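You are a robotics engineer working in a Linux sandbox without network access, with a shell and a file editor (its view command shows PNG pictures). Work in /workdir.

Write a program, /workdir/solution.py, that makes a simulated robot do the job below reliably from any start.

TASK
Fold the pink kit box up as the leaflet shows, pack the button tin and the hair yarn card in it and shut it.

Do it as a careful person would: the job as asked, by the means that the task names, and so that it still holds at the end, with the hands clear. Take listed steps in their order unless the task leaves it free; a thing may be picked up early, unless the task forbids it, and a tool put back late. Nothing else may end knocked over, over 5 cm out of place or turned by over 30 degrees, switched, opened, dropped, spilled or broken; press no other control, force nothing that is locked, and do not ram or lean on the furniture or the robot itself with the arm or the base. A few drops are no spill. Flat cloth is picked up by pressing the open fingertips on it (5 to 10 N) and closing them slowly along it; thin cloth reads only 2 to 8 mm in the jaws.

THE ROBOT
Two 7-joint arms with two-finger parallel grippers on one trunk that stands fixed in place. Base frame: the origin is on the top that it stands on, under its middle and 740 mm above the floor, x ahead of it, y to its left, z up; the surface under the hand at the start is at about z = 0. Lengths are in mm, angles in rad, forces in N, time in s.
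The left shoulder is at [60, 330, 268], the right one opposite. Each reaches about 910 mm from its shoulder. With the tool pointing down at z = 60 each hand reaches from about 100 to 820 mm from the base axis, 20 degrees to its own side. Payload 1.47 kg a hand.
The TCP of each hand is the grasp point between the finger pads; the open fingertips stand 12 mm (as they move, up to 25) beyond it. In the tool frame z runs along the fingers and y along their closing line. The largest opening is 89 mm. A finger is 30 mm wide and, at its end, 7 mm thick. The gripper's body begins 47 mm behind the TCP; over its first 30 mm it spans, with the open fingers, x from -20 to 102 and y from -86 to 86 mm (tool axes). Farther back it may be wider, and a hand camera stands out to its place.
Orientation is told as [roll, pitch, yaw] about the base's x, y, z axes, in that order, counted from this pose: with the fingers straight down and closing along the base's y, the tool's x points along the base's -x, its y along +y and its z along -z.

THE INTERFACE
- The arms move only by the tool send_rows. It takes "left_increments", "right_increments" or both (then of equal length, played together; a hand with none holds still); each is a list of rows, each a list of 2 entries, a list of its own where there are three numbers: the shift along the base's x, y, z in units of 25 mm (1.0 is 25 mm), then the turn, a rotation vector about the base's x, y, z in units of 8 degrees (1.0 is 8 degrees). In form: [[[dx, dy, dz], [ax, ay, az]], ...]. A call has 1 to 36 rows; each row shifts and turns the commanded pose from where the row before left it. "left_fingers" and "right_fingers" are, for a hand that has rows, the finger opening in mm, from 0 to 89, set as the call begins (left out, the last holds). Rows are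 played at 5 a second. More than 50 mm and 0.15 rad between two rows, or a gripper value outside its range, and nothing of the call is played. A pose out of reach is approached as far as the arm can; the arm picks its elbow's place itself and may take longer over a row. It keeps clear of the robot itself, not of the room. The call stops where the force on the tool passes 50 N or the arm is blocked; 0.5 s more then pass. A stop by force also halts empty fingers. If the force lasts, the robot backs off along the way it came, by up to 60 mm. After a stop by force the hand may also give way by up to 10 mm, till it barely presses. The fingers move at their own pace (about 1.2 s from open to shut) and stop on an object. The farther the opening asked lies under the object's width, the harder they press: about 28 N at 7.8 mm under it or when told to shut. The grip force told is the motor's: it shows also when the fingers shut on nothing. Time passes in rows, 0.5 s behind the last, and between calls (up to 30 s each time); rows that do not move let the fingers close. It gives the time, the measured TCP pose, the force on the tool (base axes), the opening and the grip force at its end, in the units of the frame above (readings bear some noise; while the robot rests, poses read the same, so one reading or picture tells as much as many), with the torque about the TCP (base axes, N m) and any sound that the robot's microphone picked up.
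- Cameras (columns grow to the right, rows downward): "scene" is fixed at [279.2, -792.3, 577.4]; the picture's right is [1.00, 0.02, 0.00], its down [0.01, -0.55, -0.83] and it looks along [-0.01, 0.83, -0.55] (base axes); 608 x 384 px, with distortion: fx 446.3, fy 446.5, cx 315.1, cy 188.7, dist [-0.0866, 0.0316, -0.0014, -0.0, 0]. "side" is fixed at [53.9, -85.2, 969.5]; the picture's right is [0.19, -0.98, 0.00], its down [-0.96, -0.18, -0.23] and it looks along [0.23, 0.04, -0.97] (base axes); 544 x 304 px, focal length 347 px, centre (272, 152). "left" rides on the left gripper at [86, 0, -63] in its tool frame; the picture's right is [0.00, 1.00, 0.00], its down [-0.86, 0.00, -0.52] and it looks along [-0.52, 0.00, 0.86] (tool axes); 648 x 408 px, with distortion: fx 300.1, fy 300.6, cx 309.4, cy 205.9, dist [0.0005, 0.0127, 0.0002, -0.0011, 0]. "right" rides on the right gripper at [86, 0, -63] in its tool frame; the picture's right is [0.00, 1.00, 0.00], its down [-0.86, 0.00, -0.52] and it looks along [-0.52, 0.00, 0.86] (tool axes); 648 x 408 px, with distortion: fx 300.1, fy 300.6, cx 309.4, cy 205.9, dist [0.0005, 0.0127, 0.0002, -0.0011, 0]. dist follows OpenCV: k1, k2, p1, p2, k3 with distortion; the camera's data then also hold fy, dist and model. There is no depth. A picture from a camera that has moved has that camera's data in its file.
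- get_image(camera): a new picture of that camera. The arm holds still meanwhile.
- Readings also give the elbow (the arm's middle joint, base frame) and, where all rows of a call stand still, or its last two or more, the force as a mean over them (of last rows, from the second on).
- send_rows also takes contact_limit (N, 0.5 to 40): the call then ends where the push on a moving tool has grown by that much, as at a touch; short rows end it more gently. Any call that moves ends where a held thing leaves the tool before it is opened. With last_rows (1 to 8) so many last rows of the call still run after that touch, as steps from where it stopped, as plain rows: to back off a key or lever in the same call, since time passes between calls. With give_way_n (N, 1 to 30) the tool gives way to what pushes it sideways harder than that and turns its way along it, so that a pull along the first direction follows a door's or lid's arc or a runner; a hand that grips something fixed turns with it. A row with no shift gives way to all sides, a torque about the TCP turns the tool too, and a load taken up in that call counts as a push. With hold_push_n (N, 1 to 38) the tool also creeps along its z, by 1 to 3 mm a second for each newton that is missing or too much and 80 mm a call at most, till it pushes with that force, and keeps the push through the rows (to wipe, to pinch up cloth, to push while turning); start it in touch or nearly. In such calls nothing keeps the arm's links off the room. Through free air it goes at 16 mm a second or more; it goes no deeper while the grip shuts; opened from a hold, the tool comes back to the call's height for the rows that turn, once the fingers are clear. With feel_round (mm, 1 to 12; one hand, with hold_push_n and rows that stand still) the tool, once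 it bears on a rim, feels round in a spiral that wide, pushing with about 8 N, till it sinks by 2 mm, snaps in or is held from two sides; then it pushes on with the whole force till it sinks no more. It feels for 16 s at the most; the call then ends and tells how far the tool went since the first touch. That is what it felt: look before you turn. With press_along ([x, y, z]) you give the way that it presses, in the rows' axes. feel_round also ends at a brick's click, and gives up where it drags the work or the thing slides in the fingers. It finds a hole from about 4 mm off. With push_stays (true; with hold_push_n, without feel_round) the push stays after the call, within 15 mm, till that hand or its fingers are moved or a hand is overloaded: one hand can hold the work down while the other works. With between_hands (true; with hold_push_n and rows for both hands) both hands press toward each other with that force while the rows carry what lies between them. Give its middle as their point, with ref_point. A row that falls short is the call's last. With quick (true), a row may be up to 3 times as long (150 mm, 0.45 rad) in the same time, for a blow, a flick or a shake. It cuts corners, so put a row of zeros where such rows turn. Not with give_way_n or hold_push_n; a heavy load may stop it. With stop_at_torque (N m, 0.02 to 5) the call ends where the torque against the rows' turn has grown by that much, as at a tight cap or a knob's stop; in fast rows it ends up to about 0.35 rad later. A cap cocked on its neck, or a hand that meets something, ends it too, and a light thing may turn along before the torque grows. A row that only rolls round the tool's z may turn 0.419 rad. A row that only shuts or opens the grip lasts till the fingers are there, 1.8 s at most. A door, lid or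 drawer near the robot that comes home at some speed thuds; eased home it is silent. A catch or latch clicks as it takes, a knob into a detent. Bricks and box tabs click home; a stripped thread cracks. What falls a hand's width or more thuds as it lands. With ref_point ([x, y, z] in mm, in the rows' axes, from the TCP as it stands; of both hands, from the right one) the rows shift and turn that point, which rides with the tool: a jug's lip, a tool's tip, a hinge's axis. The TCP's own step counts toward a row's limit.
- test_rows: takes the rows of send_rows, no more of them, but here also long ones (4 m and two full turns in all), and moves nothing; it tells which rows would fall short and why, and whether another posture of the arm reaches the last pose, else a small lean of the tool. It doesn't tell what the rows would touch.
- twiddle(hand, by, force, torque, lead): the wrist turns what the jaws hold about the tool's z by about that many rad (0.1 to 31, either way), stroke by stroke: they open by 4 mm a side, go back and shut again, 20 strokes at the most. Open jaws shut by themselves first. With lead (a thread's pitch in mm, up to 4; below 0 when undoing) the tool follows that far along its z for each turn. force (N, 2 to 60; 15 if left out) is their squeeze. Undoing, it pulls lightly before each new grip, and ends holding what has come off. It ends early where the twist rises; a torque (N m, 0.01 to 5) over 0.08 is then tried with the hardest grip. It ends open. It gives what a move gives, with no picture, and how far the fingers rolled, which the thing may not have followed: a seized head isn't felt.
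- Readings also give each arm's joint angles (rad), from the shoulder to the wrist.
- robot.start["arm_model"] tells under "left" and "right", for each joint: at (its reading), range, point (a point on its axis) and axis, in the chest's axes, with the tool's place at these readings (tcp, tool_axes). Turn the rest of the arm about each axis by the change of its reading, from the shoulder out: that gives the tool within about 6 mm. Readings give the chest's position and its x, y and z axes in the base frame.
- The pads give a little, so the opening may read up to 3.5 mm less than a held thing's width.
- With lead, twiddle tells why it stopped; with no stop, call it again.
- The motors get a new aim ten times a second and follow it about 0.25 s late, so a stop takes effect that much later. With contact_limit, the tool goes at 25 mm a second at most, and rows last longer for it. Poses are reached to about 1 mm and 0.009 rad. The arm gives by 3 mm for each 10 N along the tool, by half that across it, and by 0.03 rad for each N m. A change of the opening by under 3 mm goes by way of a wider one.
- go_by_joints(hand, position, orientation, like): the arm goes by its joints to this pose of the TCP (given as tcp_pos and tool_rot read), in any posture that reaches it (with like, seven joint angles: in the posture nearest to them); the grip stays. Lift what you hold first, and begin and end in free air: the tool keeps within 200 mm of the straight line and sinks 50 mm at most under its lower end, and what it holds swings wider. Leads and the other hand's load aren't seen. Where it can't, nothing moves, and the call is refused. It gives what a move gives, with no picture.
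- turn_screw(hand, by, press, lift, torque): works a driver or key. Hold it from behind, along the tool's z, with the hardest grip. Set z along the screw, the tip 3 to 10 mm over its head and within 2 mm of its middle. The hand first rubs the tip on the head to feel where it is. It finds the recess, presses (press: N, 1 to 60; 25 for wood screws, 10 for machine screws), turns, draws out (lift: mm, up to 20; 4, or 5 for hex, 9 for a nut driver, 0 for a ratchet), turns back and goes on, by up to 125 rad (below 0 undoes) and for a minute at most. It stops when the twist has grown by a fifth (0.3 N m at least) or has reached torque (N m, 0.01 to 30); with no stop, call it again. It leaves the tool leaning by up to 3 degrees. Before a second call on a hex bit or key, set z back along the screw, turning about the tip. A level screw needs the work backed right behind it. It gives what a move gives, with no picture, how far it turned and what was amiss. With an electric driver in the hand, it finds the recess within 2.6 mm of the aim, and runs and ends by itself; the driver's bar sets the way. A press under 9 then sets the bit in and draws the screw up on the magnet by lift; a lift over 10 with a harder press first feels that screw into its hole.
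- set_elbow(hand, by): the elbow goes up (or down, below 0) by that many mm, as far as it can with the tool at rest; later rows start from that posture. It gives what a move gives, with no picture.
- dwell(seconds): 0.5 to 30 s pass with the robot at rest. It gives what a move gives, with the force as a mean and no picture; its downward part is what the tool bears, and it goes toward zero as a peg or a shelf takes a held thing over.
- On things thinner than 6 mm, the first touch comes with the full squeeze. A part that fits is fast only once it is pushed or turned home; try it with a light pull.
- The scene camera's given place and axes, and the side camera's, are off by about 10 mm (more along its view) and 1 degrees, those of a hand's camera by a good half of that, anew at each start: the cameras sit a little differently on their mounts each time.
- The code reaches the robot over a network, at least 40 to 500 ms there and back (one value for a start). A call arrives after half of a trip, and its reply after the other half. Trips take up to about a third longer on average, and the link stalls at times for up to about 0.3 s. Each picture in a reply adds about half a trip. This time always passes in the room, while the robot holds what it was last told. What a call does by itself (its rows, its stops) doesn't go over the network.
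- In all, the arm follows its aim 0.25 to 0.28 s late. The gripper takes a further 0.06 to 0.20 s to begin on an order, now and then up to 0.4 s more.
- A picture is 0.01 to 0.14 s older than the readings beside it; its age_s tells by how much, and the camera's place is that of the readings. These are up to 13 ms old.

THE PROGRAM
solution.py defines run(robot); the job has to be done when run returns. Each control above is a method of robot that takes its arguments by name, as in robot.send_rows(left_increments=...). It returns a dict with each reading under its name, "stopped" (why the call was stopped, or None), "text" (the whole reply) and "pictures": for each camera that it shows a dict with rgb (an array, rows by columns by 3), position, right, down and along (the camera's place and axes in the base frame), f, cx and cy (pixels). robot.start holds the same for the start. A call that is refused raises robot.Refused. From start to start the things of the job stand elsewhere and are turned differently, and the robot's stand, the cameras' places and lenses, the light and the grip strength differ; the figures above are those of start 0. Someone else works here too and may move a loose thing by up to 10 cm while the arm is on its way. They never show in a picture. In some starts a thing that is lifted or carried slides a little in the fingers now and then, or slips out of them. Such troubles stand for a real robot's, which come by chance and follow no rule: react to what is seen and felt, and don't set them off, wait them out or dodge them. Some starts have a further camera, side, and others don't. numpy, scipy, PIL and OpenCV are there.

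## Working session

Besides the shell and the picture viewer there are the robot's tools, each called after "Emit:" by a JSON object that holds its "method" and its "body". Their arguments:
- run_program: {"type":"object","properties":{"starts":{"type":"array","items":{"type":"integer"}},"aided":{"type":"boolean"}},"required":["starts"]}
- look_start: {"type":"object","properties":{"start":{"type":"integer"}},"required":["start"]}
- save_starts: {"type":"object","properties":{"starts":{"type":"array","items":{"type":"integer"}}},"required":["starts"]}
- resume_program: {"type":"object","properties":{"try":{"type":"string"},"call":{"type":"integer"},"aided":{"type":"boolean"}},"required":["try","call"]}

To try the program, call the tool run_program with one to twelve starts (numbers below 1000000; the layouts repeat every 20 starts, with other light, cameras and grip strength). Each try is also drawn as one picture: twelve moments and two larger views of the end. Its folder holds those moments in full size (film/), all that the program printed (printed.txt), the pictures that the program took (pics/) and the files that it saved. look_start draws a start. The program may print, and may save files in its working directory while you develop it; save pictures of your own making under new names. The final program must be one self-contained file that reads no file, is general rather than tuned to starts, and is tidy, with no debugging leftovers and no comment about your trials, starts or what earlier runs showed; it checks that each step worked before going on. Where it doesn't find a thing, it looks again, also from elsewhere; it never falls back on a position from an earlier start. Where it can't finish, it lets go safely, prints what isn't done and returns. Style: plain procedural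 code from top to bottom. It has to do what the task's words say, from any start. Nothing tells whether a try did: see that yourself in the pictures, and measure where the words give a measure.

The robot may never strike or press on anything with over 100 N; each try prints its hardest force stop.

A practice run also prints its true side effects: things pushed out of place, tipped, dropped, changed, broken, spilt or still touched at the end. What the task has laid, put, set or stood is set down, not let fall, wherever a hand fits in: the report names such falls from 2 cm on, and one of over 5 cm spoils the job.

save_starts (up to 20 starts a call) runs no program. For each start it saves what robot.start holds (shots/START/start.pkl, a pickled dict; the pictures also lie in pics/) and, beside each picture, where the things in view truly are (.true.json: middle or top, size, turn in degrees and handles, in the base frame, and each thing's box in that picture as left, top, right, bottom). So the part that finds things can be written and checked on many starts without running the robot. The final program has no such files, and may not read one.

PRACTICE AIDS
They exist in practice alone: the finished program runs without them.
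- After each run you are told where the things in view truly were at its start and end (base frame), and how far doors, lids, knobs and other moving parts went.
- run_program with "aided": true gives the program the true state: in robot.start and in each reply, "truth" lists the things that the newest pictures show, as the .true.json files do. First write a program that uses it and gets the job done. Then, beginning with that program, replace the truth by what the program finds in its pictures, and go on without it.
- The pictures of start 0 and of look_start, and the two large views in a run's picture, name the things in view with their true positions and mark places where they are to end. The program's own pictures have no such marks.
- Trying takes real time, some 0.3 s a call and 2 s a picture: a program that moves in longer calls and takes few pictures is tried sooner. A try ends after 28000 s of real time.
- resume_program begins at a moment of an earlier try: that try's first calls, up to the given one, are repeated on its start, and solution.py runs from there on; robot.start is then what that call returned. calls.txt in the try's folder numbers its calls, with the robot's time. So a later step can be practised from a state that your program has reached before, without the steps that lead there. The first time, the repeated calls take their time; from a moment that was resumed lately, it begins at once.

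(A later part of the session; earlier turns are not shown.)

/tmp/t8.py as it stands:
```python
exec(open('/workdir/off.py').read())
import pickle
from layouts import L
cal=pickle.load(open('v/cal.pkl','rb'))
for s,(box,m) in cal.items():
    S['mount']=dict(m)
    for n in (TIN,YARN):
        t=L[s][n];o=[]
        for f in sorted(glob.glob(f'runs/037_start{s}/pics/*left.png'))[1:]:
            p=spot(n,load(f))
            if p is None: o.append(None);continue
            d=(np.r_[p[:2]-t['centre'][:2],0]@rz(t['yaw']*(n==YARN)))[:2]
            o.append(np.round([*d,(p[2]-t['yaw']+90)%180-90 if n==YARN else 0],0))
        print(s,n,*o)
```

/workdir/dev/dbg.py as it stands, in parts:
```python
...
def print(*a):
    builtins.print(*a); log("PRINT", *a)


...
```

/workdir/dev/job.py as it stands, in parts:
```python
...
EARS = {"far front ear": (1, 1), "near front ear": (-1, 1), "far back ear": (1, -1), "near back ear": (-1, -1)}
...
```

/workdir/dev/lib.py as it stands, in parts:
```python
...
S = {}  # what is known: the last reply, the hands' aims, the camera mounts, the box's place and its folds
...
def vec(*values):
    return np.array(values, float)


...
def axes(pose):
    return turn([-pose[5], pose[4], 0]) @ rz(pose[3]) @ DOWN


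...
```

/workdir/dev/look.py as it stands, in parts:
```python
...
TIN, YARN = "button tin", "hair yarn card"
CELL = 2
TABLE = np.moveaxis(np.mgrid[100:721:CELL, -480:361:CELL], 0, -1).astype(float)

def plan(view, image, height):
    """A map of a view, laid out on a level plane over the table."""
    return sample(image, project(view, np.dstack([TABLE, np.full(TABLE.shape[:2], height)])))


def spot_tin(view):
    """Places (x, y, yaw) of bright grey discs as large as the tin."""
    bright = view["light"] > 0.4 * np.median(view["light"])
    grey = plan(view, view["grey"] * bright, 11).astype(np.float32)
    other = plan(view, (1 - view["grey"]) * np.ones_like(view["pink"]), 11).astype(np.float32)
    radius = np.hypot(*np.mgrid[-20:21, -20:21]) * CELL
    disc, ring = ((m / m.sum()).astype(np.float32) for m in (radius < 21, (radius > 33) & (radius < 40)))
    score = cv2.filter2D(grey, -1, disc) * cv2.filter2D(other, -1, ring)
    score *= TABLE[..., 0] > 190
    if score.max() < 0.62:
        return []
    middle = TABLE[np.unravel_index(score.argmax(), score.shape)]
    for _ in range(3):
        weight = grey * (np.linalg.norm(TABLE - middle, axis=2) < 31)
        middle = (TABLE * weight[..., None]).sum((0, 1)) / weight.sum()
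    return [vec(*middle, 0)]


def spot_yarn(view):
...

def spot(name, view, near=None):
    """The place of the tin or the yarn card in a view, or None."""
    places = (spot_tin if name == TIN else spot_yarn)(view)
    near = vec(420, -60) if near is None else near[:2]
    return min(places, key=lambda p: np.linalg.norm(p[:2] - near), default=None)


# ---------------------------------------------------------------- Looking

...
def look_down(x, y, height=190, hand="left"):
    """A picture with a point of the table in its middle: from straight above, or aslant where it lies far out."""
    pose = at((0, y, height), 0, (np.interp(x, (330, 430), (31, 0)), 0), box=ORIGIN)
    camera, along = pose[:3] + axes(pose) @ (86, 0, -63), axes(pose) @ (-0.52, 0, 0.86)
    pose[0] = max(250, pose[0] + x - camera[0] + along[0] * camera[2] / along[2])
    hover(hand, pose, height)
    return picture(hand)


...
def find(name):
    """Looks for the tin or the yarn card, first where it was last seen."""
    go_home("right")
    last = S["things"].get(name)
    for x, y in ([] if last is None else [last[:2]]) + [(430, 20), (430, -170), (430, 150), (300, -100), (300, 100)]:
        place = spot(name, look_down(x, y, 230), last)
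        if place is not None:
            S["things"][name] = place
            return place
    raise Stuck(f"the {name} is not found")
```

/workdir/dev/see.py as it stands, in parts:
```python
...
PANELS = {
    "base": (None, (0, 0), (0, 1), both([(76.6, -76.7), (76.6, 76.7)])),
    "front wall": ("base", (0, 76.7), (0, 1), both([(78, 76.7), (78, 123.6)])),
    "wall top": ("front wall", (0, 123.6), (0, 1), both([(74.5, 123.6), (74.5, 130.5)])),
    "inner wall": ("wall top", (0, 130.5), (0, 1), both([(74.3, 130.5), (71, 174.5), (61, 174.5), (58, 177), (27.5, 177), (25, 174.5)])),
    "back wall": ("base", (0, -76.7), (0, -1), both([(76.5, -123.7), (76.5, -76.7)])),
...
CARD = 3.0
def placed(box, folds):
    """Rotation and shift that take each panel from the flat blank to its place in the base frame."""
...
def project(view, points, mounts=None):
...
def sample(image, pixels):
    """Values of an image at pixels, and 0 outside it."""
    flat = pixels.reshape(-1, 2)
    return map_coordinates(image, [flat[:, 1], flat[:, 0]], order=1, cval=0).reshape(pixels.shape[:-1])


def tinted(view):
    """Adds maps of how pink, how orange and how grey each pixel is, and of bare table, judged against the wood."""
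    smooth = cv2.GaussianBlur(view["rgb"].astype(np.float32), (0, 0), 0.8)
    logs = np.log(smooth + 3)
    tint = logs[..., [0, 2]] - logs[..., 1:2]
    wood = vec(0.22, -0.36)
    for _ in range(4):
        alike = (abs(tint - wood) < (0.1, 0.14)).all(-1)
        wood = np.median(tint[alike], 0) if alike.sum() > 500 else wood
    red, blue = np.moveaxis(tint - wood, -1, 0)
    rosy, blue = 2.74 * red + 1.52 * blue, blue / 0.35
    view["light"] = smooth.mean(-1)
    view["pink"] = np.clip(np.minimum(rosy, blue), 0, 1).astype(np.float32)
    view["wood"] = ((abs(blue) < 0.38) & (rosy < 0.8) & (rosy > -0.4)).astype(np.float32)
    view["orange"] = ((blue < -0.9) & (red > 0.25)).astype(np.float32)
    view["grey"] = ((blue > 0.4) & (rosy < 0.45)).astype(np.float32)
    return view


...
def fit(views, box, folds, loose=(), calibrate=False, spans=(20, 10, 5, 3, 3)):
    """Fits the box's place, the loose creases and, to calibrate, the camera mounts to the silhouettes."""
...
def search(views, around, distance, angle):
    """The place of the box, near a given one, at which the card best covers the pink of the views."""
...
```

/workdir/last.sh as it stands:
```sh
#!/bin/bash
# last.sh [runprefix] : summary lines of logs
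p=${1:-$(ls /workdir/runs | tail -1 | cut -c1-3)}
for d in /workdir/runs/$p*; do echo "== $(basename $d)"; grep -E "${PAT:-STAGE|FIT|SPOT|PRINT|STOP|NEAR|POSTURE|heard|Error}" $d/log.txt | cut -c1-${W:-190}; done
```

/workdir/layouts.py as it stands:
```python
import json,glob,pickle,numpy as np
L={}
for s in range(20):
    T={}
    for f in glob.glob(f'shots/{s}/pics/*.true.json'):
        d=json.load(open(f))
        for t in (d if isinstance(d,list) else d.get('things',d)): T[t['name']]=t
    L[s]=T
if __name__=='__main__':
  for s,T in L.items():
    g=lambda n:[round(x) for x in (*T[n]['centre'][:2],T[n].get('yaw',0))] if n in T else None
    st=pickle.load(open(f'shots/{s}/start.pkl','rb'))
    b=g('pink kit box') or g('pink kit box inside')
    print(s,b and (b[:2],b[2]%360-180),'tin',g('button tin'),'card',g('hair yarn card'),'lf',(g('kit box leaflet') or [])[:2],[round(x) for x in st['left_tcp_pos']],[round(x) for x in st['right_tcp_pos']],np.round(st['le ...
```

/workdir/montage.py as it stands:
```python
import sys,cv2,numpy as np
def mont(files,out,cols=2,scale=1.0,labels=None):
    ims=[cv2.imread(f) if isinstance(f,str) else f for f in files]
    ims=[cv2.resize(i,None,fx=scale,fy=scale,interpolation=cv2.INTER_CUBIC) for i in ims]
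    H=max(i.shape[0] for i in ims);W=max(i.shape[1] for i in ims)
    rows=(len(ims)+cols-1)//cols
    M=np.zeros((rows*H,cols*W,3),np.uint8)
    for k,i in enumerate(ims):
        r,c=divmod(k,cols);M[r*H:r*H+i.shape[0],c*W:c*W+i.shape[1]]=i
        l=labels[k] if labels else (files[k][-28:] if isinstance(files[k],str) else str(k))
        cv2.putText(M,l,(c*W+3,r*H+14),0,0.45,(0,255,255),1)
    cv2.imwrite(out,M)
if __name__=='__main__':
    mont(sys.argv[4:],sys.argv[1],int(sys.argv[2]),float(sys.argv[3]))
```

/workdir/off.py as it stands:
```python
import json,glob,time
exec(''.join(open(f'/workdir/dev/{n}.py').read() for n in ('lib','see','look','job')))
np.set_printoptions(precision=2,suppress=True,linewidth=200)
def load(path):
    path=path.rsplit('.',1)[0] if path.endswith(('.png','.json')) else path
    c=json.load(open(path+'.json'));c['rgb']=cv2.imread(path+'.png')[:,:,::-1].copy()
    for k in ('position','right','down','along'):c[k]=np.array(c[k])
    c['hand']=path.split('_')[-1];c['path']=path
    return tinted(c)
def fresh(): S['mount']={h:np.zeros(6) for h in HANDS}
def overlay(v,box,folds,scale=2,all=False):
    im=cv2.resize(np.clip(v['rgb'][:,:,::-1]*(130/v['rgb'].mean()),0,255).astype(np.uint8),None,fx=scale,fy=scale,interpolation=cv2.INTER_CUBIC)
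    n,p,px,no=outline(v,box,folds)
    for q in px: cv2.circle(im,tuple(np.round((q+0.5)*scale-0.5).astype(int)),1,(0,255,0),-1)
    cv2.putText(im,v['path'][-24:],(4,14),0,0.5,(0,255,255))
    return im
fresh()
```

Emit:
{"method": "resume_program", "body": {"try": "039_start7", "call": 26, "aided": true}}

```text
start 7: the program ran to its end; ended at 571 s after 207 calls; force stops 1, the hardest at 52 N; side effects: none; picture: runs/040_start7/film.png
truly, at the start (base frame, mm): pink kit box middle [283.0, -113.0, 2.0], turned 166.0 degrees; button tin middle [521.0, 6.0, 10.0], turned 100.0 degrees; pink kit box inside top [283.0, -114.0, 3.0], turned 166.0 degrees; hair yarn card middle [473.0, -210.0, 10.0], turned -64.0 degrees; kit box leaflet middle [678.0, -223.0, 133.0], turned -99.0 degrees; pink kit box inner wall middle [322.0, 36.0, 2.0], turned to 0.0 degrees (shut 90.0, open 0.0); pink kit box wall top middle [315.0, 11.0, 2.0], turned to -0.0 degrees (shut 90.0, open 0.0); pink kit box left lid wing middle [321.0, -327.0, 2.0], turned to 0.0 degrees (shut 90.0, open 0.0); pink kit box left front ear middle [406.0, -38.0, 2.0], turned to -0.0 degrees (shut 90.0, open 0.0); thumb nut middle [440.0, 184.0, 8.0], turned -99.0 degrees; pink kit box front wall middle [308.0, -15.0, 2.0], turned to -0.0 degrees (shut 90.0, open 0.0); thread guide ring middle [315.0, 189.0, 6.0], turned -99.0 degrees; pink kit box left back ear middle [355.0, -234.0, 2.0], turned to 0.0 degrees (shut 90.0, open 0.0); thick mast rod middle [445.0, 275.0, 54.0], turned -99.0 degrees; spool pin middle [390.0, 283.0, 40.0], turned -99.0 degrees; white mast rod middle [499.0, 266.0, 53.0], turned -99.0 degrees
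truly, at the end (base frame, mm): pink kit box middle [298.0, -101.0, 2.0], turned -180.0 degrees; button tin middle [521.0, 6.0, 10.0], turned 100.0 degrees; pink kit box inside top [298.0, -103.0, 3.0], turned -180.0 degrees; hair yarn card middle [508.0, 117.0, 10.0], turned -64.0 degrees; thick mast rod middle [445.0, 275.0, 54.0], turned -99.0 degrees; white mast rod middle [499.0, 266.0, 53.0], turned -99.0 degrees; spool pin middle [390.0, 283.0, 40.0], turned -99.0 degrees; thumb nut middle [440.0, 184.0, 8.0], turned -99.0 degrees; spool pin middle [346.0, 290.0, 40.0], turned -99.0 degrees; pin block middle [400.0, 282.0, 10.0], turned -99.0 degrees; spool pin middle [301.0, 297.0, 40.0], turned -99.0 degrees; pink kit box left lid wing middle [389.0, -299.0, 2.0], turned to 0.0 degrees (shut 90.0, open 0.0); kit box leaflet middle [678.0, -223.0, 133.0], turned -99.0 degrees; thread guide ring middle [315.0, 189.0, 6.0], turned -99.0 degrees; pink kit box lid flap middle [300.0, -387.0, 2.0], turned to 0.0 degrees (shut 90.0, open 0.0); thread stand base middle [395.0, 439.0, 14.0], turned -99.0 degrees
truly, parts that move: pink kit box inner wall turns from 90 (shut) to 0 (open) degrees: 0 at the start, 0 to 1.2 on the way, 0.9 at the end; pink kit box wall top turns from 90 (shut) to 0 (open) degrees: -0 at the start, -1 to 0.1 on the way, -0.8 at the end; pink kit box left lid wing turns from 90 (shut) to 0 (open) degrees: 0 at the start, 0 to 0 on the way, 0 at the end; pink kit box left front ear turns from 90 (shut) to 0 (open) degrees: -0 at the start, -74.5 to 159.9 on the way, 85.3 at the end; pink kit box front wall turns from 90 (shut) to 0 (open) degrees: -0 at the start, -0.2 to 0.3 on the way, 0.3 at the end; pink kit box left back ear turns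 from 90 (shut) to 0 (open) degrees: 0 at the start, -74.4 to 159.7 on the way, 85.8 at the end; pink kit box right front ear turns from 90 (shut) to 0 (open) degrees: -0 at the start, -72.9 to 160.3 on the way, 86.1 at the end; pink kit box left side turns from 90 (shut) to 0 (open) degrees: -0 at the start, -0 to 159.6 on the way, 91.9 at the end
Setback: the right hand was stopped: stopped in row 4 (right hand): the force on the tool passed its limit at 52 N (the readings are from after the stop); the commanded pose is now the measured one
Stopped: the inner wall is not locked. Not done: lock the front wall, fold the wings and the flap, raise the back wall, pack the tin and the yarn card, shut the lid.
```

```bash
cd /workdir; ./last.sh 040; echo; tail -22 runs/040_start7/log.txt | cut -c1-220
```

```text
== 040_start7
STAGE 1 clear_table at call 26 t=66.7 real -0
  SPOT [30] hair yarn card 474.9 -212.7 114.8 ([473.0, -210.0, 10.0], -64.0, 0)
[37] take/hover | l 209.7 -50.9 123.8 F 0.1 -0.5 -0.2 w66.2 g0.1 e418 POSTURE 1.0 0.9 -0.1 1.0 0.1 1.3 -0.2 z418   
  SPOT [38] hair yarn card 473.2 -208.6 115.2 ([473.0, -210.0, 10.0], -64.0, 0)
[39] take/hover | l 208.4 -49.4 74.4 F 0.4 -0.1 -0.6 w66.2 g0.1 e410 POSTURE 1.0 0.9 -0.1 1.1 0.1 1.1 -0.2 z410   
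  SPOT [40] hair yarn card 472.6 -208.2 116.6 ([473.0, -210.0, 10.0], -64.0, 0)
[41] take/hover | l 208.1 -48.1 39.4 F 0.1 -0.1 -0.6 w66.2 g0.0 e403 POSTURE 1.0 0.9 -0.1 1.2 0.1 1.1 -0.3 z403   
[42] take/lower | l 206.5 -48.0 10.5 F -0.1 -0.8 0.3 w66.2 g0.0 POSTURE 1.0 1.0 -0.1 1.2 0.1 1.0 -0.3 z392   
[43] take/grip | l 206.1 -47.6 6.1 F -0.1 -0.3 -0.1 w40.4 g28.0 POSTURE 1.0 1.0 -0.1 1.2 0.1 1.0 -0.3 z394   
[45] put_aside/set_down | l 159.1 279.1 6.0 F 0.2 0.3 0.9 w40.4 g28.0 STOP stopped in row 9 (left hand): the force on the tool changed by as much as was asked; the c  
  SPOT [50] hair yarn card 506.6 116.8 116.6 ([508.0, 117.0, 10.0], -64.0, 0)
  SPOT [53] button tin 377.1 352.7 0.0 ([521.0, 6.0, 10.0], 100.0, 0)
  FIT [56] inspect l 283.0 -112.7 -14.2 err -0.0 -0.0 0.1 ag 0.85 n220 d0.16 | 
STAGE 2 fold_sides at call 56 t=138.9 real 103
  FIT [64] confirm r 284.4 -115.3 -13.8 err 0.1 -0.7 0.4 ag 0.92 n184 d0.19 | 
  FIT [101] inspect l 285.0 -115.4 -14.4 err 0.1 0.6 -0.0 ag 0.90 n211 d0.15 fs 93.0(91.7)+-0.4 | 
  FIT [105] confirm r 284.1 -117.6 -13.8 err -0.2 -1.7 0.5 ag 0.76 n117 d0.48 | 
  FIT [114] inspect l 290.2 -100.4 -0.1 err 0.1 0.5 -0.1 ag 0.85 n215 d0.14 | 
  FIT [121] confirm l 291.7 -98.1 0.0 err -0.5 1.5 0.1 ag 0.85 n167 d0.21 | 
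  FIT [160] inspect l 293.6 -99.5 0.2 err 0.4 0.4 0.0 ag 0.79 n166 d0.19 ns 91.2(91.0)+-0.3 | 
STAGE 3 fold_ears at call 160 t=380.2 real 496
  FIT [167] confirm l 295.0 -99.3 0.9 err 0.8 0.4 0.6 ag 0.88 n116 d0.22 | 
  NEAR left {'hands': (4, '2/10', [[0, -36, -52], [0, 36, -52]])}
  NEAR left {'mast': (-10, '4/5', [[88, 0, -68]])}
  NEAR left {'mast': (-10, '0/7', [[88, 0, -68]])}
  FIT [189] inspect l 295.2 -99.9 0.5 err -0.4 0.0 0.2 ag 0.90 n198 d0.21 fs 82.0(82.1)+-0.4 ns 82.6(81.9)+-0.3 | 
[191] hold/lower | l 0.8 134.4 10.7 F 0.5 0.2 -0.5 POSTURE 0.9 0.1 0.0 2.7 0.4 0.3 -2.6 z555   
[192] hold/bear_down | l 2.2 133.1 2.5 F -5.5 6.6 24.6 POSTURE 0.9 0.1 0.0 2.7 0.5 0.2 -2.7 z555   iw=0.9
  FIT [194] confirm r 296.5 -103.4 0.7 err -0.1 -2.3 0.3 ag 0.86 n80 d0.36 | 
[201] bend_back_ears/bend_ear | r 44.2 -34.3 14.1 F -0.4 -0.1 0.0 POSTURE 1.9 -0.0 -1.3 2.7 -0.1 0.4 -2.5 z560   fbe=159.7 fs=86.6
[207] bend_ear/hover | r -138.1 -97.2 61.5 F -0.4 -0.1 -0.1 e487 POSTURE 1.3 -0.8 -0.9 3.0 -0.4 1.1 -2.1 z487   
[208] bend_ear/lower | r -135.1 -97.9 19.8 F -1.1 0.7 0.0 POSTURE 1.4 -0.6 -1.0 3.0 -0.5 0.9 -2.2 z520   
[211] bend_back_ears/bend_ear | r -30.4 -63.2 14.7 F 0.2 -0.2 0.1 POSTURE 1.4 -0.4 -0.9 2.9 -0.6 0.5 -2.0 z553   nbe=123.9 ns=90.9
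[213] bend_back_ears/bend_ear | r -44.8 -34.5 14.0 F 0.2 -0.3 0.2 POSTURE 1.5 -0.3 -0.9 2.9 -0.5 0.5 -2.0 z557   nbe=160.8 ns=86.5
[215] square_side/hover | r -113.6 -19.4 58.7 F -0.1 -0.1 0.1 e526 POSTURE 1.5 -0.7 -0.6 3.0 -0.5 0.8 -1.7 z526   
[216] square_side/lower | r -114.9 -18.7 29.4 F -0.7 -0.3 -0.3 POSTURE 1.6 -0.5 -0.7 3.0 -0.6 0.6 -1.7 z547   
[217] bend_back_ears/square_side | r -91.8 -20.8 29.8 F -0.5 0.2 0.1 POSTURE 1.5 -0.5 -0.7 3.0 -0.6 0.6 -1.8 z549   ns=91.6
[218] bend_back_ears/square_side | r -110.0 -19.8 75.7 F 0.1 0.7 0.0 POSTURE 1.5 -0.7 -0.6 3.0 -0.5 0.9 -1.8 z519   
[219] fold_ears/rise | r -109.0 -20.8 89.6 F -0.2 -0.4 -0.7 POSTURE 1.5 -0.8 -0.6 2.9 -0.5 0.9 -1.8 z514   
  FIT [224] inspect l 297.2 -101.7 0.4 err -0.1 0.2 0.2 ag 1.00 n218 d0.21 fs 92.2(91.9)+-0.4 ns 92.4(91.6)+-0.3 | 
STAGE 4 lock_front_wall at call 224 t=542.9 real 737
[228] hold/bear_down | r 1.8 -15.8 6.2 F -4.9 -3.9 14.9 STOP stopped in row 4 (right hand): the force on the tool passed its limit at 52 N (the reading ['stops so far: 1, the hardest at 52 N
PRINT Setback: the right hand was stopped: stopped in row 4 (right hand): the force on the tool passed its limit at 52 N (the readings are from after the stop); the commanded pose is now the
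  FIT [232] inspect l 298.1 -101.3 0.4 err -0.1 0.1 0.2 ag 1.00 n216 d0.23 fw 1.9(0.3)+-0.4 | 
PRINT Stopped: the inner wall is not locked. Not done: lock the front wall, fold the wings and the flap, raise the back wall, pack the tin and the yarn card, shut the lid.

[215] square_side/hover | r -113.6 -19.4 58.7 F -0.1 -0.1 0.1 e526 POSTURE 1.5 -0.7 -0.6 3.0 -0.5 0.8 -1.7 z526   
[216] square_side/lower | r -114.9 -18.7 29.4 F -0.7 -0.3 -0.3 POSTURE 1.6 -0.5 -0.7 3.0 -0.6 0.6 -1.7 z547   
[217] bend_back_ears/square_side | r -91.8 -20.8 29.8 F -0.5 0.2 0.1 POSTURE 1.5 -0.5 -0.7 3.0 -0.6 0.6 -1.8 z549   ns=91.6
[218] bend_back_ears/square_side | r -110.0 -19.8 75.7 F 0.1 0.7 0.0 POSTURE 1.5 -0.7 -0.6 3.0 -0.5 0.9 -1.8 z519   
[219] fold_ears/rise | r -109.0 -20.8 89.6 F -0.2 -0.4 -0.7 POSTURE 1.5 -0.8 -0.6 2.9 -0.5 0.9 -1.8 z514   
[220] fold_ears/go_home | r 198.0 -298.7 239.4 F -0.1 -0.1 0.0 e484   
[221] fold_ears/go_home | r 198.2 -298.3 239.6 F 0.2 0.7 -0.4 e550  ['right hand out of reach, approached as far as the arm can: row 1'] 
[222] fold_ears/rise | l -1.4 135.6 77.2 F -0.2 0.2 -0.1   
[223] look_down/hover | l 29.2 -1.8 192.6 F -0.2 0.1 0.6 e508   
  FIT [224] inspect l 297.2 -101.7 0.4 err -0.1 0.2 0.2 ag 1.00 n218 d0.21 fs 92.2(91.9)+-0.4 ns 92.4(91.6)+-0.3 | 
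STAGE 4 lock_front_wall at call 224 t=542.9 real 737
[225] hold/go_home | l 186.0 343.1 242.4 F -0.1 0.2 -0.9 e565   
[226] hold/hover | r -1.0 -13.8 71.2 F 0.2 0.5 -0.3 e544   
[227] hold/lower | r 0.5 -16.2 12.9 F -0.2 -0.4 -0.3   
[228] hold/bear_down | r 1.8 -15.8 6.2 F -4.9 -3.9 14.9 STOP stopped in row 4 (right hand): the force on the tool passed its limit at 52 N (the reading ['stops so far: 1, the hardest at 52 N'] 
PRINT Setback: the right hand was stopped: stopped in row 4 (right hand): the force on the tool passed its limit at 52 N (the readings are from after the stop); the commanded pose is now the measured one
[229] lock_front_wall/rise | r 0.8 -16.1 90.6 F 0.1 -0.7 0.0   
[230] lock_front_wall/go_home | r 200.9 -301.9 240.8 F 0.1 -1.2 -0.7 e527   
[231] look_down/hover | l 27.2 -0.4 192.2 F -0.2 -0.7 0.0 e511   
  FIT [232] inspect l 298.1 -101.3 0.4 err -0.1 0.1 0.2 ag 1.00 n216 d0.23 fw 1.9(0.3)+-0.4 | 
PRINT Stopped: the inner wall is not locked. Not done: lock the front wall, fold the wings and the flap, raise the back wall, pack the tin and the yarn card, shut the lid.
[233] go_home | l 184.0 340.2 243.3 F 0.2 -1.1 0.0 e567   
```

```bash
cd /workdir; grep -n -A14 "^def hold" dev/fold.py; grep -E "bear_down" runs/040_start7/log.txt | cut -c1-120; ls runs/040_start7/*.png | tr '\n' ' '; python3 montage.py v/m.png 2 1 runs/040_start7/v0053.png runs/040_start7/v0224.png
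```

```text
9:def hold(hand, point, facing, lean, newtons=25, height=90):
10-    """Presses the card onto the table with shut fingers, and keeps pressing."""
11-    reach(hand, at((*point, 12), heading(facing, hand), lean), height, 0)
12-    move(**{hand: S["aim"][hand]}, rest=10, hold_push_n=newtons, push_stays=True, press_along=[0, 0, -1])
13-    say("hold", [hand])
14-    S["holder"] = hand, tip(hand)
15-    return force(hand)[2] > 0.6 * newtons
16-
17-
18-def lift_edge(hand, hinge, out, angle, push=14.0):
19-    """Lifts a flat flap by the friction of a fingertip pushed against its edge."""
20-    corner = (-15, 0)
21-    press(hand, 5)
22-    for _ in range(14):
23-        f = force(hand)
--
189:def hold_front(newtons=22):
190-    yaw = heading((0, 1), "left")
191-    reach("left", at((33, 79.5, 60), yaw, (30, 10)), 80, 0)
192-    move(left=S["aim"]["left"], rest=10, hold_push_n=newtons, push_stays=True, press_along=[0, 0, -1]); say("hold"); truth(); joints()
193-    S["holder"] = "left", tip("left")
194-
195-
196-def shut_lid():
197-    yaw = heading((0, 1), "right")
198-    pose = lambda y, z, lean=-30: at((-15, y, z), yaw, (5, lean), offset=(15, 0))
199-    for a in (35, 50, 65, 80, 90, 96):
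200-        go(right=pose(*polar((-76.7, 1.5), 160, a, 1.5)), step=12, rest=1); say(f"raise {a}"); truth()
201-    hinge = (-76.7, 48.5)
202-    for a, r in ((108, 113), (120, 113), (130, 113), (140, 113), (147, 113), (153, 113), (158, 113), (162, 113), (166, 113), (170, 113)):
203-        lean = min(-30 + (a - 108) * 0.6, 0)
[61] hold/bear_down | l -51.4 -3.5 3.0 F -6.0 6.7 23.7   
[119] hold/bear_down | r 41.4 0.7 4.7 F -7.9 -4.7 25.1   
[165] hold/bear_down | r 0.5 -45.7 6.5 F -7.7 -3.3 27.0   
[192] hold/bear_down | l 2.2 133.1 2.5 F -5.5 6.6 24.6 POSTURE 0.9 0.1 0.0 2.7 0.5 0.2 -2.7 z555   iw=0.9
[228] hold/bear_down | r 1.8 -15.8 6.2 F -4.9 -3.9 14.9 STOP stopped in row 4 (right hand): the force on the tool passed
runs/040_start7/film.png runs/040_start7/v0030.png runs/040_start7/v0031.png runs/040_start7/v0033.png runs/040_start7/v0035.png runs/040_start7/v0038.png runs/040_start7/v0040.png runs/040_start7/v0050.png runs/040_start7/v0051.png runs/040_start7/v0053.png runs/040_start7/v0054.png runs/040_start7/v0056.png runs/040_start7/v0064.png runs/040_start7/v0101.png runs/040_start7/v0105.png runs/040_start7/v0114.png runs/040_start7/v0121.png runs/040_start7/v0160.png runs/040_start7/v0167.png runs/040_start7/v0189.png runs/040_start7/v0194.png runs/040_start7/v0224.png runs/040_start7/v0232.png 
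```

View /workdir/v/m.png

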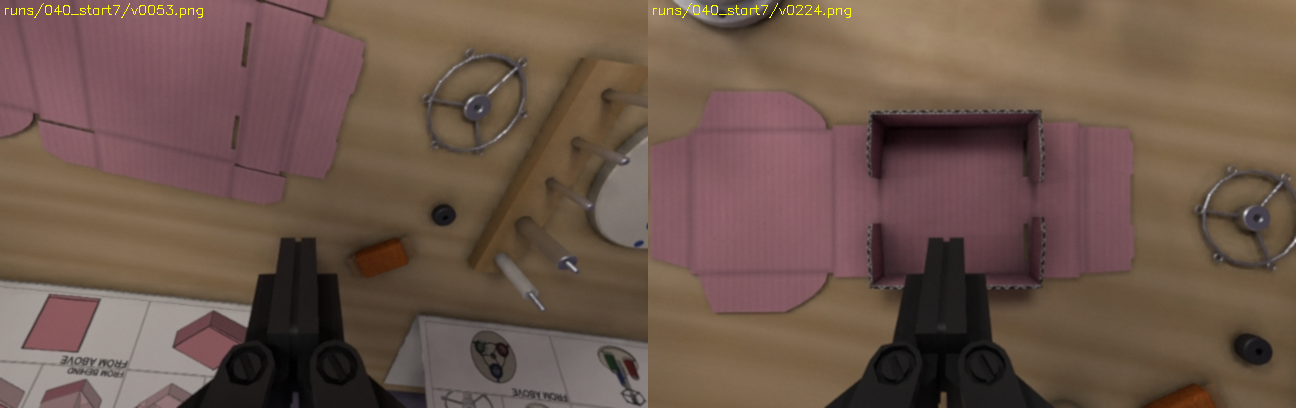

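```bash
cd /workdir; for d in runs/037*; do echo $d $(stat -c '%y' $d/pics/* | cut -c12-19 | sort | sed -n '1p;$p') $(stat -c %y $d/film.png | cut -c12-19) $(tail -1 $d/calls.txt | cut -c1-60); done; head -5 runs/040_start7/calls.txt | cut -c1-200; python3 - <<'E'
import re
t=[l for l in open('/workdir/runs/040_start7/calls.txt')]
print(len(t)); print(''.join(x[:110]+'\n' for x in t[60:75]))
E
```

```text
runs/037_start0 00:00:00 00:00:00 00:00:00 24 52.3 s get_image
runs/037_start10 00:00:00 00:00:00 00:00:00 24 51.2 s get_image
runs/037_start3 00:00:00 00:00:00 00:00:00 24 49.4 s get_image
runs/037_start4 00:00:00 00:00:00 00:00:00
runs/037_start6 00:00:00 00:00:00 00:00:00 24 50.1 s get_image
runs/037_start9 00:00:00 00:00:00 00:00:00 24 48.2 s get_image
1 1.6 s send_rows
2 3.4 s set_elbow
3 7.0 s send_rows
4 7.2 s get_image
5 10.5 s send_rows
233
61 161.8 s send_rows

62 165.3 s send_rows

63 168.5 s send_rows

64 168.9 s get_image

65 171.6 s send_rows

66 173.8 s send_rows

67 175.4 s send_rows

68 177.0 s send_rows

69 178.6 s send_rows

70 180.2 s send_rows

71 181.8 s send_rows

72 183.4 s send_rows

73 184.9 s send_rows

74 186.6 s send_rows

75 188.2 s send_rows

tail: cannot open 'runs/037_start4/calls.txt' for reading: No such file or directory
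```

```bash
cd /workdir; python3 - <<'E'
def sub(p, *pairs):
    s=open(p).read()
    for a,b in pairs:
        assert s.count(a)==1,(p,a,s.count(a))
        s=s.replace(a,b)
    open(p,'w').write(s)
open('/workdir/ed.py','w').write('''def sub(p, *pairs):
    p='/workdir/dev/'+p+'.py'
    s=open(p).read()
    for a,b in pairs:
        assert s.count(a)==1,(p,a,s.count(a))
        s=s.replace(a,b)
    open(p,'w').write(s)
def fun(p, name, new):
    """replace a top-level function"""
    import re
    p='/workdir/dev/'+p+'.py'
    s=open(p).read()
    m=re.search(r'^def '+name+r'\\(.*?(?=^\\S|\\Z)', s[s.index('def '+name+'('):].replace('def '+name+'(','def '+name+'(',1), re.S|re.M) if False else None
    i=s.index('\\ndef '+name+'(')+1
    m=re.search(r'\\n\\n\\n(?=\\S)',s[i:])
    j=i+m.start() if m else len(s.rstrip('\\n'))
    s=s[:i]+new.strip('\\n')+s[j:]
    open(p,'w').write(s)
''')
E
python3 - <<'E'
exec(open('/workdir/ed.py').read())
fun('look','spot_tin','''
def spot_tin(view):
    """Places (x, y, yaw) of bright grey discs as large as the tin."""
    metal = view["grey"] * (view["light"] > 0.4 * np.median(view["light"]))
    grey, rest = (plan(view, image, 11).astype(np.float32) for image in (metal, 1 - metal))
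    radius = np.hypot(*np.mgrid[-20:21, -20:21]) * CELL
    disc, ring = ((m / m.sum()).astype(np.float32) for m in (radius < 21, (radius > 33) & (radius < 40)))
    alike = (cv2.filter2D(grey, -1, disc) > 0.72) & (cv2.filter2D(rest, -1, ring) > 0.85)
    count, labels = cv2.connectedComponents(alike.astype(np.uint8))
    places = []
    for k in range(1, count):
        middle = TABLE[labels == k].mean(0)
        for _ in range(3):
            weight = grey * (np.linalg.norm(TABLE - middle, axis=2) < 31)
            middle = (TABLE * weight[..., None]).sum((0, 1)) / weight.sum()
        places.append(vec(*middle, 0))
    return places
''')
sub('look',('TABLE = np.moveaxis(np.mgrid[100:721:CELL, -480:361:CELL], 0, -1)','TABLE = np.moveaxis(np.mgrid[130:701:CELL, -440:321:CELL], 0, -1)'),
 ('axes(pose) @ (-0.52, 0, 0.86)','axes(pose) @ (-0.38, 0, 0.92)'),
 ('with a point of the table in its middle','with a point of the table near its middle'))
s=open('/workdir/dev/see.py').read()
s+='''

def ear_angle(view, name):
    """The angle at which the cut top edge of an ear shows, as a line that is not pink."""
    sx, sy = np.sign(PANELS[name][3][0])
    strips = np.array([[(sx * 122, sy * y, CARD / 2 + aside) for y in range(84, 109)] for aside in (-4.5, 0, 4.5)])
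    angles, scores = np.arange(-30, 131), []
    for angle in angles:
        R, t = placed(S["box"], {**S["folds"], name: angle})[name]
        one, edge, another = sample(np.maximum(view["pink"], view["wood"]), project(view, strips @ R.T + t)).mean(1)
        scores.append(min(one, another) - edge)
    return angles[np.argmax(scores)] if max(scores) > 0.2 else None
'''
open('/workdir/dev/see.py','w').write(s)
s=open('/workdir/off.py').read()
s=s.replace("c['hand']=path.split('_')[-1];c['path']=path","c.setdefault('hand',path.split('_')[-1]);c['path']=path")
s+='''def restore(v):
    S['mount']={h:np.array(m) for h,m in v['mount'].items()};S['box']=np.array(v['sbox']);S['folds']=dict(v['sfolds']);return v
'''
open('/workdir/off.py','w').write(s)
E
cat > /tmp/t9.py <<'E'
exec(open('/workdir/off.py').read())
for n in (160,189,224,232):
    v=restore(load(f'runs/040_start7/v{n:04d}.png'))
    r=fit([v],S['box'],S['folds'],('far side','near side'));S['box'],S['folds']=r['box'],r['folds']
    for e in EARS:
        sx, sy = np.sign(PANELS[e][3][0])
        strips = np.array([[(sx * 122, sy * y, CARD / 2 + aside) for y in range(84, 109)] for aside in (-4.5, 0, 4.5)])
        sc=[]
        for angle in range(-30,131):
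            R, t = placed(S["box"], {**S["folds"], e: angle})[e]
            one, edge, another = sample(np.maximum(v["pink"], v["wood"]), project(v, strips @ R.T + t)).mean(1)
            sc.append(min(one, another) - edge)
        print(n,e,ear_angle(v,e),v['tfolds'].get(e),round(max(sc),2))
for f in sorted(glob.glob('runs/040_start7/v*.png')):
    v=restore(load(f));print(f[-8:],spot_tin(v),end=';')
E
python3 /tmp/t9.py;  PYTHONPATH=$PYTHONPATH:/workdir python3 /tmp/t8.py | grep tin
```

```text
160 far front ear None -38.6 0.09
160 near front ear None -37.6 0.16
160 far back ear None -38.6 0.03
160 near back ear None -37.6 0.05
189 far front ear 76 85.4 0.39
189 near front ear 86 86.1 0.64
189 far back ear 3 -38.5 0.34
189 near back ear None -37.6 0.07
224 far front ear 86 85.3 0.5
224 near front ear 87 86.1 0.64
224 far back ear 87 85.8 0.56
224 near back ear 87 86.0 0.63
232 far front ear 85 85.3 0.51
232 near front ear 86 86.1 0.64
232 far back ear 87 85.8 0.54
232 near back ear 88 86.0 0.65
0030.png [array([612.47, -87.32,   0.  ])];0031.png [array([612.21, -87.11,   0.  ])];0033.png [array([520.85,   1.07,   0.  ])];0035.png [array([524.13,   8.66,   0.  ])];0038.png [];0040.png [];0050.png [array([524.39,   3.67,   0.  ])];0051.png [array([524.4 ,   3.56,   0.  ])];0053.png [array([612.5 , -86.94,   0.  ])];0054.png [array([612.35, -87.  ,   0.  ])];0056.png [];0064.png [];0101.png [];0105.png [];0114.png [];0121.png [];0160.png [];0167.png [];0189.png [];0194.png [array([530.47,  15.66,   0.  ]), array([ 571.6 , -286.53,    0.  ])];0224.png [];0232.png [];0 button tin [3. 2. 0.] [1. 1. 0.] [2. 6. 0.] None [ 3. -2.  0.]
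3 button tin None [2. 1. 0.] [4. 5. 0.] [-0. -0.  0.] [ 5. -3.  0.]
6 button tin [1. 9. 0.] [-0.  2.  0.] [1. 7. 0.] [-2.  0.  0.] [ 2. -1.  0.]
9 button tin None [2. 0. 0.] [5. 5. 0.] None [ 6. -1.  0.]
10 button tin [2. 0. 0.] [-0. -1.  0.] [2. 5. 0.] [-2.  0.  0.] [ 2. -2.  0.]
```

```bash
cd /workdir; cat > /tmp/t10.py <<'E'
exec(open('/workdir/off.py').read())
o=[]
for n in (30,194):
    v=restore(load(f'runs/040_start7/v{n:04d}.png'))
    im=v['rgb'][:,:,::-1].copy()
    for p in spot_tin(v): cv2.circle(im,tuple(project(v,vec(*p[:2],11)).astype(int)),25,(0,255,0),1)
    metal = v["grey"] * (v["light"] > 0.4 * np.median(v["light"]))
    o.append(np.vstack([im,(np.dstack([metal,v['wood'],v['pink']])*255).astype(np.uint8)]))
cv2.imwrite('v/m.png',cv2.resize(np.hstack(o),None,fx=.8,fy=.8))
E
python3 /tmp/t10.py
```

```text
(no output)
```

View /workdir/v/m.png

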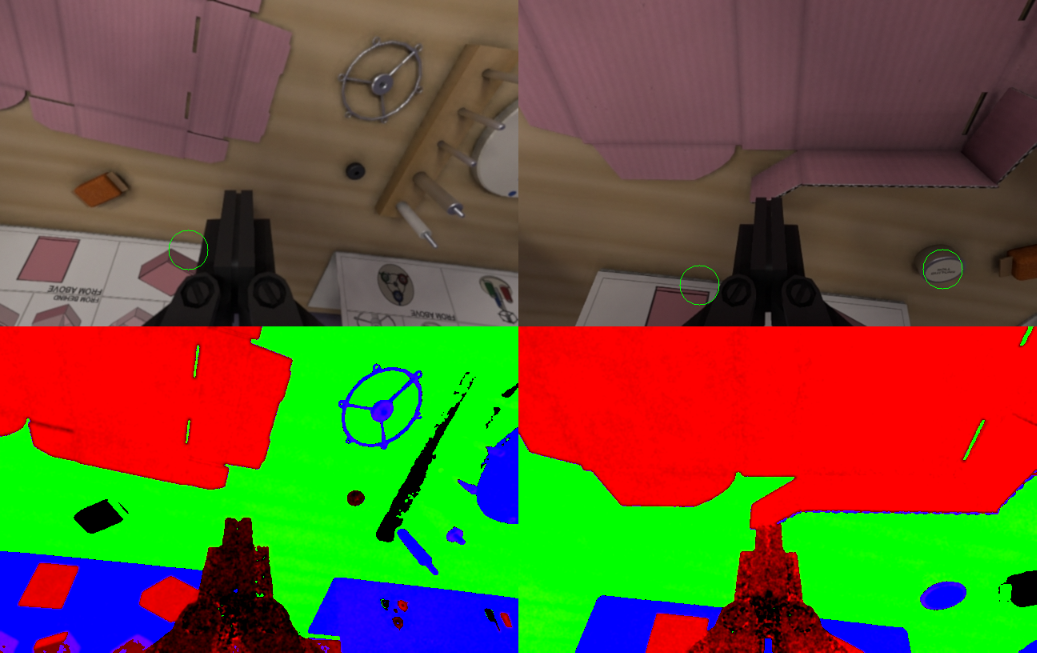

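```bash
cd /workdir; python3 - <<'E'
exec(open('/workdir/ed.py').read())
s=open('/workdir/dev/look.py').read()
i,j=s.index('def spot_tin'),s.index('# ---------------------------------------------------------------- Looking')
s=s[:i]+'''def spot(name, view, near):
    """The place (x, y, yaw of the long side) of the tin or the yarn card in a view, or None."""
    tint, height, lengths, breadths, least_fill = LOOKS[name]
    mask = cv2.morphologyEx((plan(view, view[tint], height) > 0.5).astype(np.uint8), cv2.MORPH_OPEN, np.ones((5, 5)))
    count, labels = cv2.connectedComponents(mask)
    places = []
    for k in range(1, count):
        points = TABLE[labels == k]
        middle, (length, breadth), yaw = cv2.minAreaRect(points.astype(np.float32))
        if length < breadth:
            length, breadth, yaw = breadth, length, yaw + 90
        sized = lengths[0] < length < lengths[1] and breadths[0] < breadth < breadths[1]
        if sized and len(points) * CELL ** 2 > least_fill * length * breadth:
            places.append(vec(*middle, yaw * (name == YARN)))
    return min(places, key=lambda place: np.linalg.norm(place[:2] - near[:2]), default=None)


'''+s[j:]
s=s.replace('''CELL = 2
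''','''# How each looks: its tint, the height of what is seen, the ranges of its length and breadth, how well it fills them.
LOOKS = {TIN: ("grey", 19, (40, 60), (38, 56), 0.72), YARN: ("orange", 11, (50, 90), (16, 62), 0.75)}
CELL = 2
''').replace("look_down(x, y, 230), last)","look_down(x, y, 230), vec(x, y))")
open('/workdir/dev/look.py','w').write(s)
sub('see',('''    view["light"] = smooth.mean(-1)
    view["pink"] = np.clip(np.minimum(rosy, blue), 0, 1).astype(np.float32)
''','''    lit = smooth.max(-1) > 0.4 * np.percentile(smooth.max(-1), 70)
    view["pink"] = (np.clip(np.minimum(rosy, blue), 0, 1) * lit).astype(np.float32)
'''),('((blue > 0.4) & (rosy < 0.45))','((blue > 0.4) & (rosy < 0.45) & lit)'),('(rosy > -0.4))','(rosy > -0.4) & lit)'))
sub('dbg',('def spot(name, view, near=None)','def spot(name, view, near)'))
E
sed -i 's/p=spot(n,load(f))/p=spot(n,load(f),vec(430,0))/' /tmp/t8.py; PYTHONPATH=$PYTHONPATH:/workdir python3 /tmp/t8.py
cat > /tmp/t9.py <<'E'
exec(open('/workdir/off.py').read())
o=[]
for f in sorted(glob.glob('runs/040_start7/v*.png')):
    v=restore(load(f));print(f[-8:-4],spot(TIN,v,vec(600,-80)),end=';')
for f in ['runs/040_start7/v0224.png','runs/040_start7/v0194.png','runs/040_start7/v0105.png']+sorted(glob.glob('runs/037_start[039]/pics/00[3-5]*left.png'))[:3]:
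    v=load(f);o.append(np.vstack([v['rgb'][:,:,::-1],(np.dstack([v['grey'],v['wood'],v['pink']])*255).astype(np.uint8)]))
cv2.imwrite('v/m.png',cv2.resize(np.hstack(o),None,fx=.42,fy=.42,interpolation=cv2.INTER_AREA))
E
python3 /tmp/t9.py
```

```text
0 button tin [-1.  0.  0.] [-1. -1.  0.] [-1. -2.  0.] None [-1.  0.  0.]
0 hair yarn card [-0.  2.  0.] [ 1.  2. -1.] [-1.  2. -1.] [ 2.  1. -1.] [ 2.  1. -1.]
3 button tin None [1. 0. 0.] [1. 0. 0.] [ 0. -1.  0.] [1. 0. 0.]
3 hair yarn card [ 1.  2. -2.] [ 2.  1. -1.] [ 0.  1. -1.] [ 5.  0. -1.] None
6 button tin None [-1.  1.  0.] [-2.  1.  0.] [-2.  0.  0.] [-2.  0.  0.]
6 hair yarn card [-1.  2. -1.] [-0.  2. -1.] None [ 2. -1. -1.] None
9 button tin None [-1. -2.  0.] [-2. -2.  0.] None [-1.  0.  0.]
9 hair yarn card None [ 0.  2. -0.] [-2.  0. -0.] None [1. 0. 1.]
10 button tin [ 0. -1.  0.] [-0. -2.  0.] [-1. -1.  0.] [ 0. -1.  0.] [-1.  1.  0.]
10 hair yarn card [-2.  1. -0.] [1. 3. 1.] [-2.  1.  0.] [1. 1. 0.] [0. 0. 0.]
0030 None;0031 None;0033 None;0035 [517.   6.   0.];0038 None;0040 None;0050 [518.   6.   0.];0051 [519.5   6.5   0. ];0053 None;0054 None;0056 None;0064 None;0101 None;0105 None;0114 None;0121 None;0160 None;0167 None;0189 None;0194 [519.   6.   0.];0224 None;0232 None;
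```

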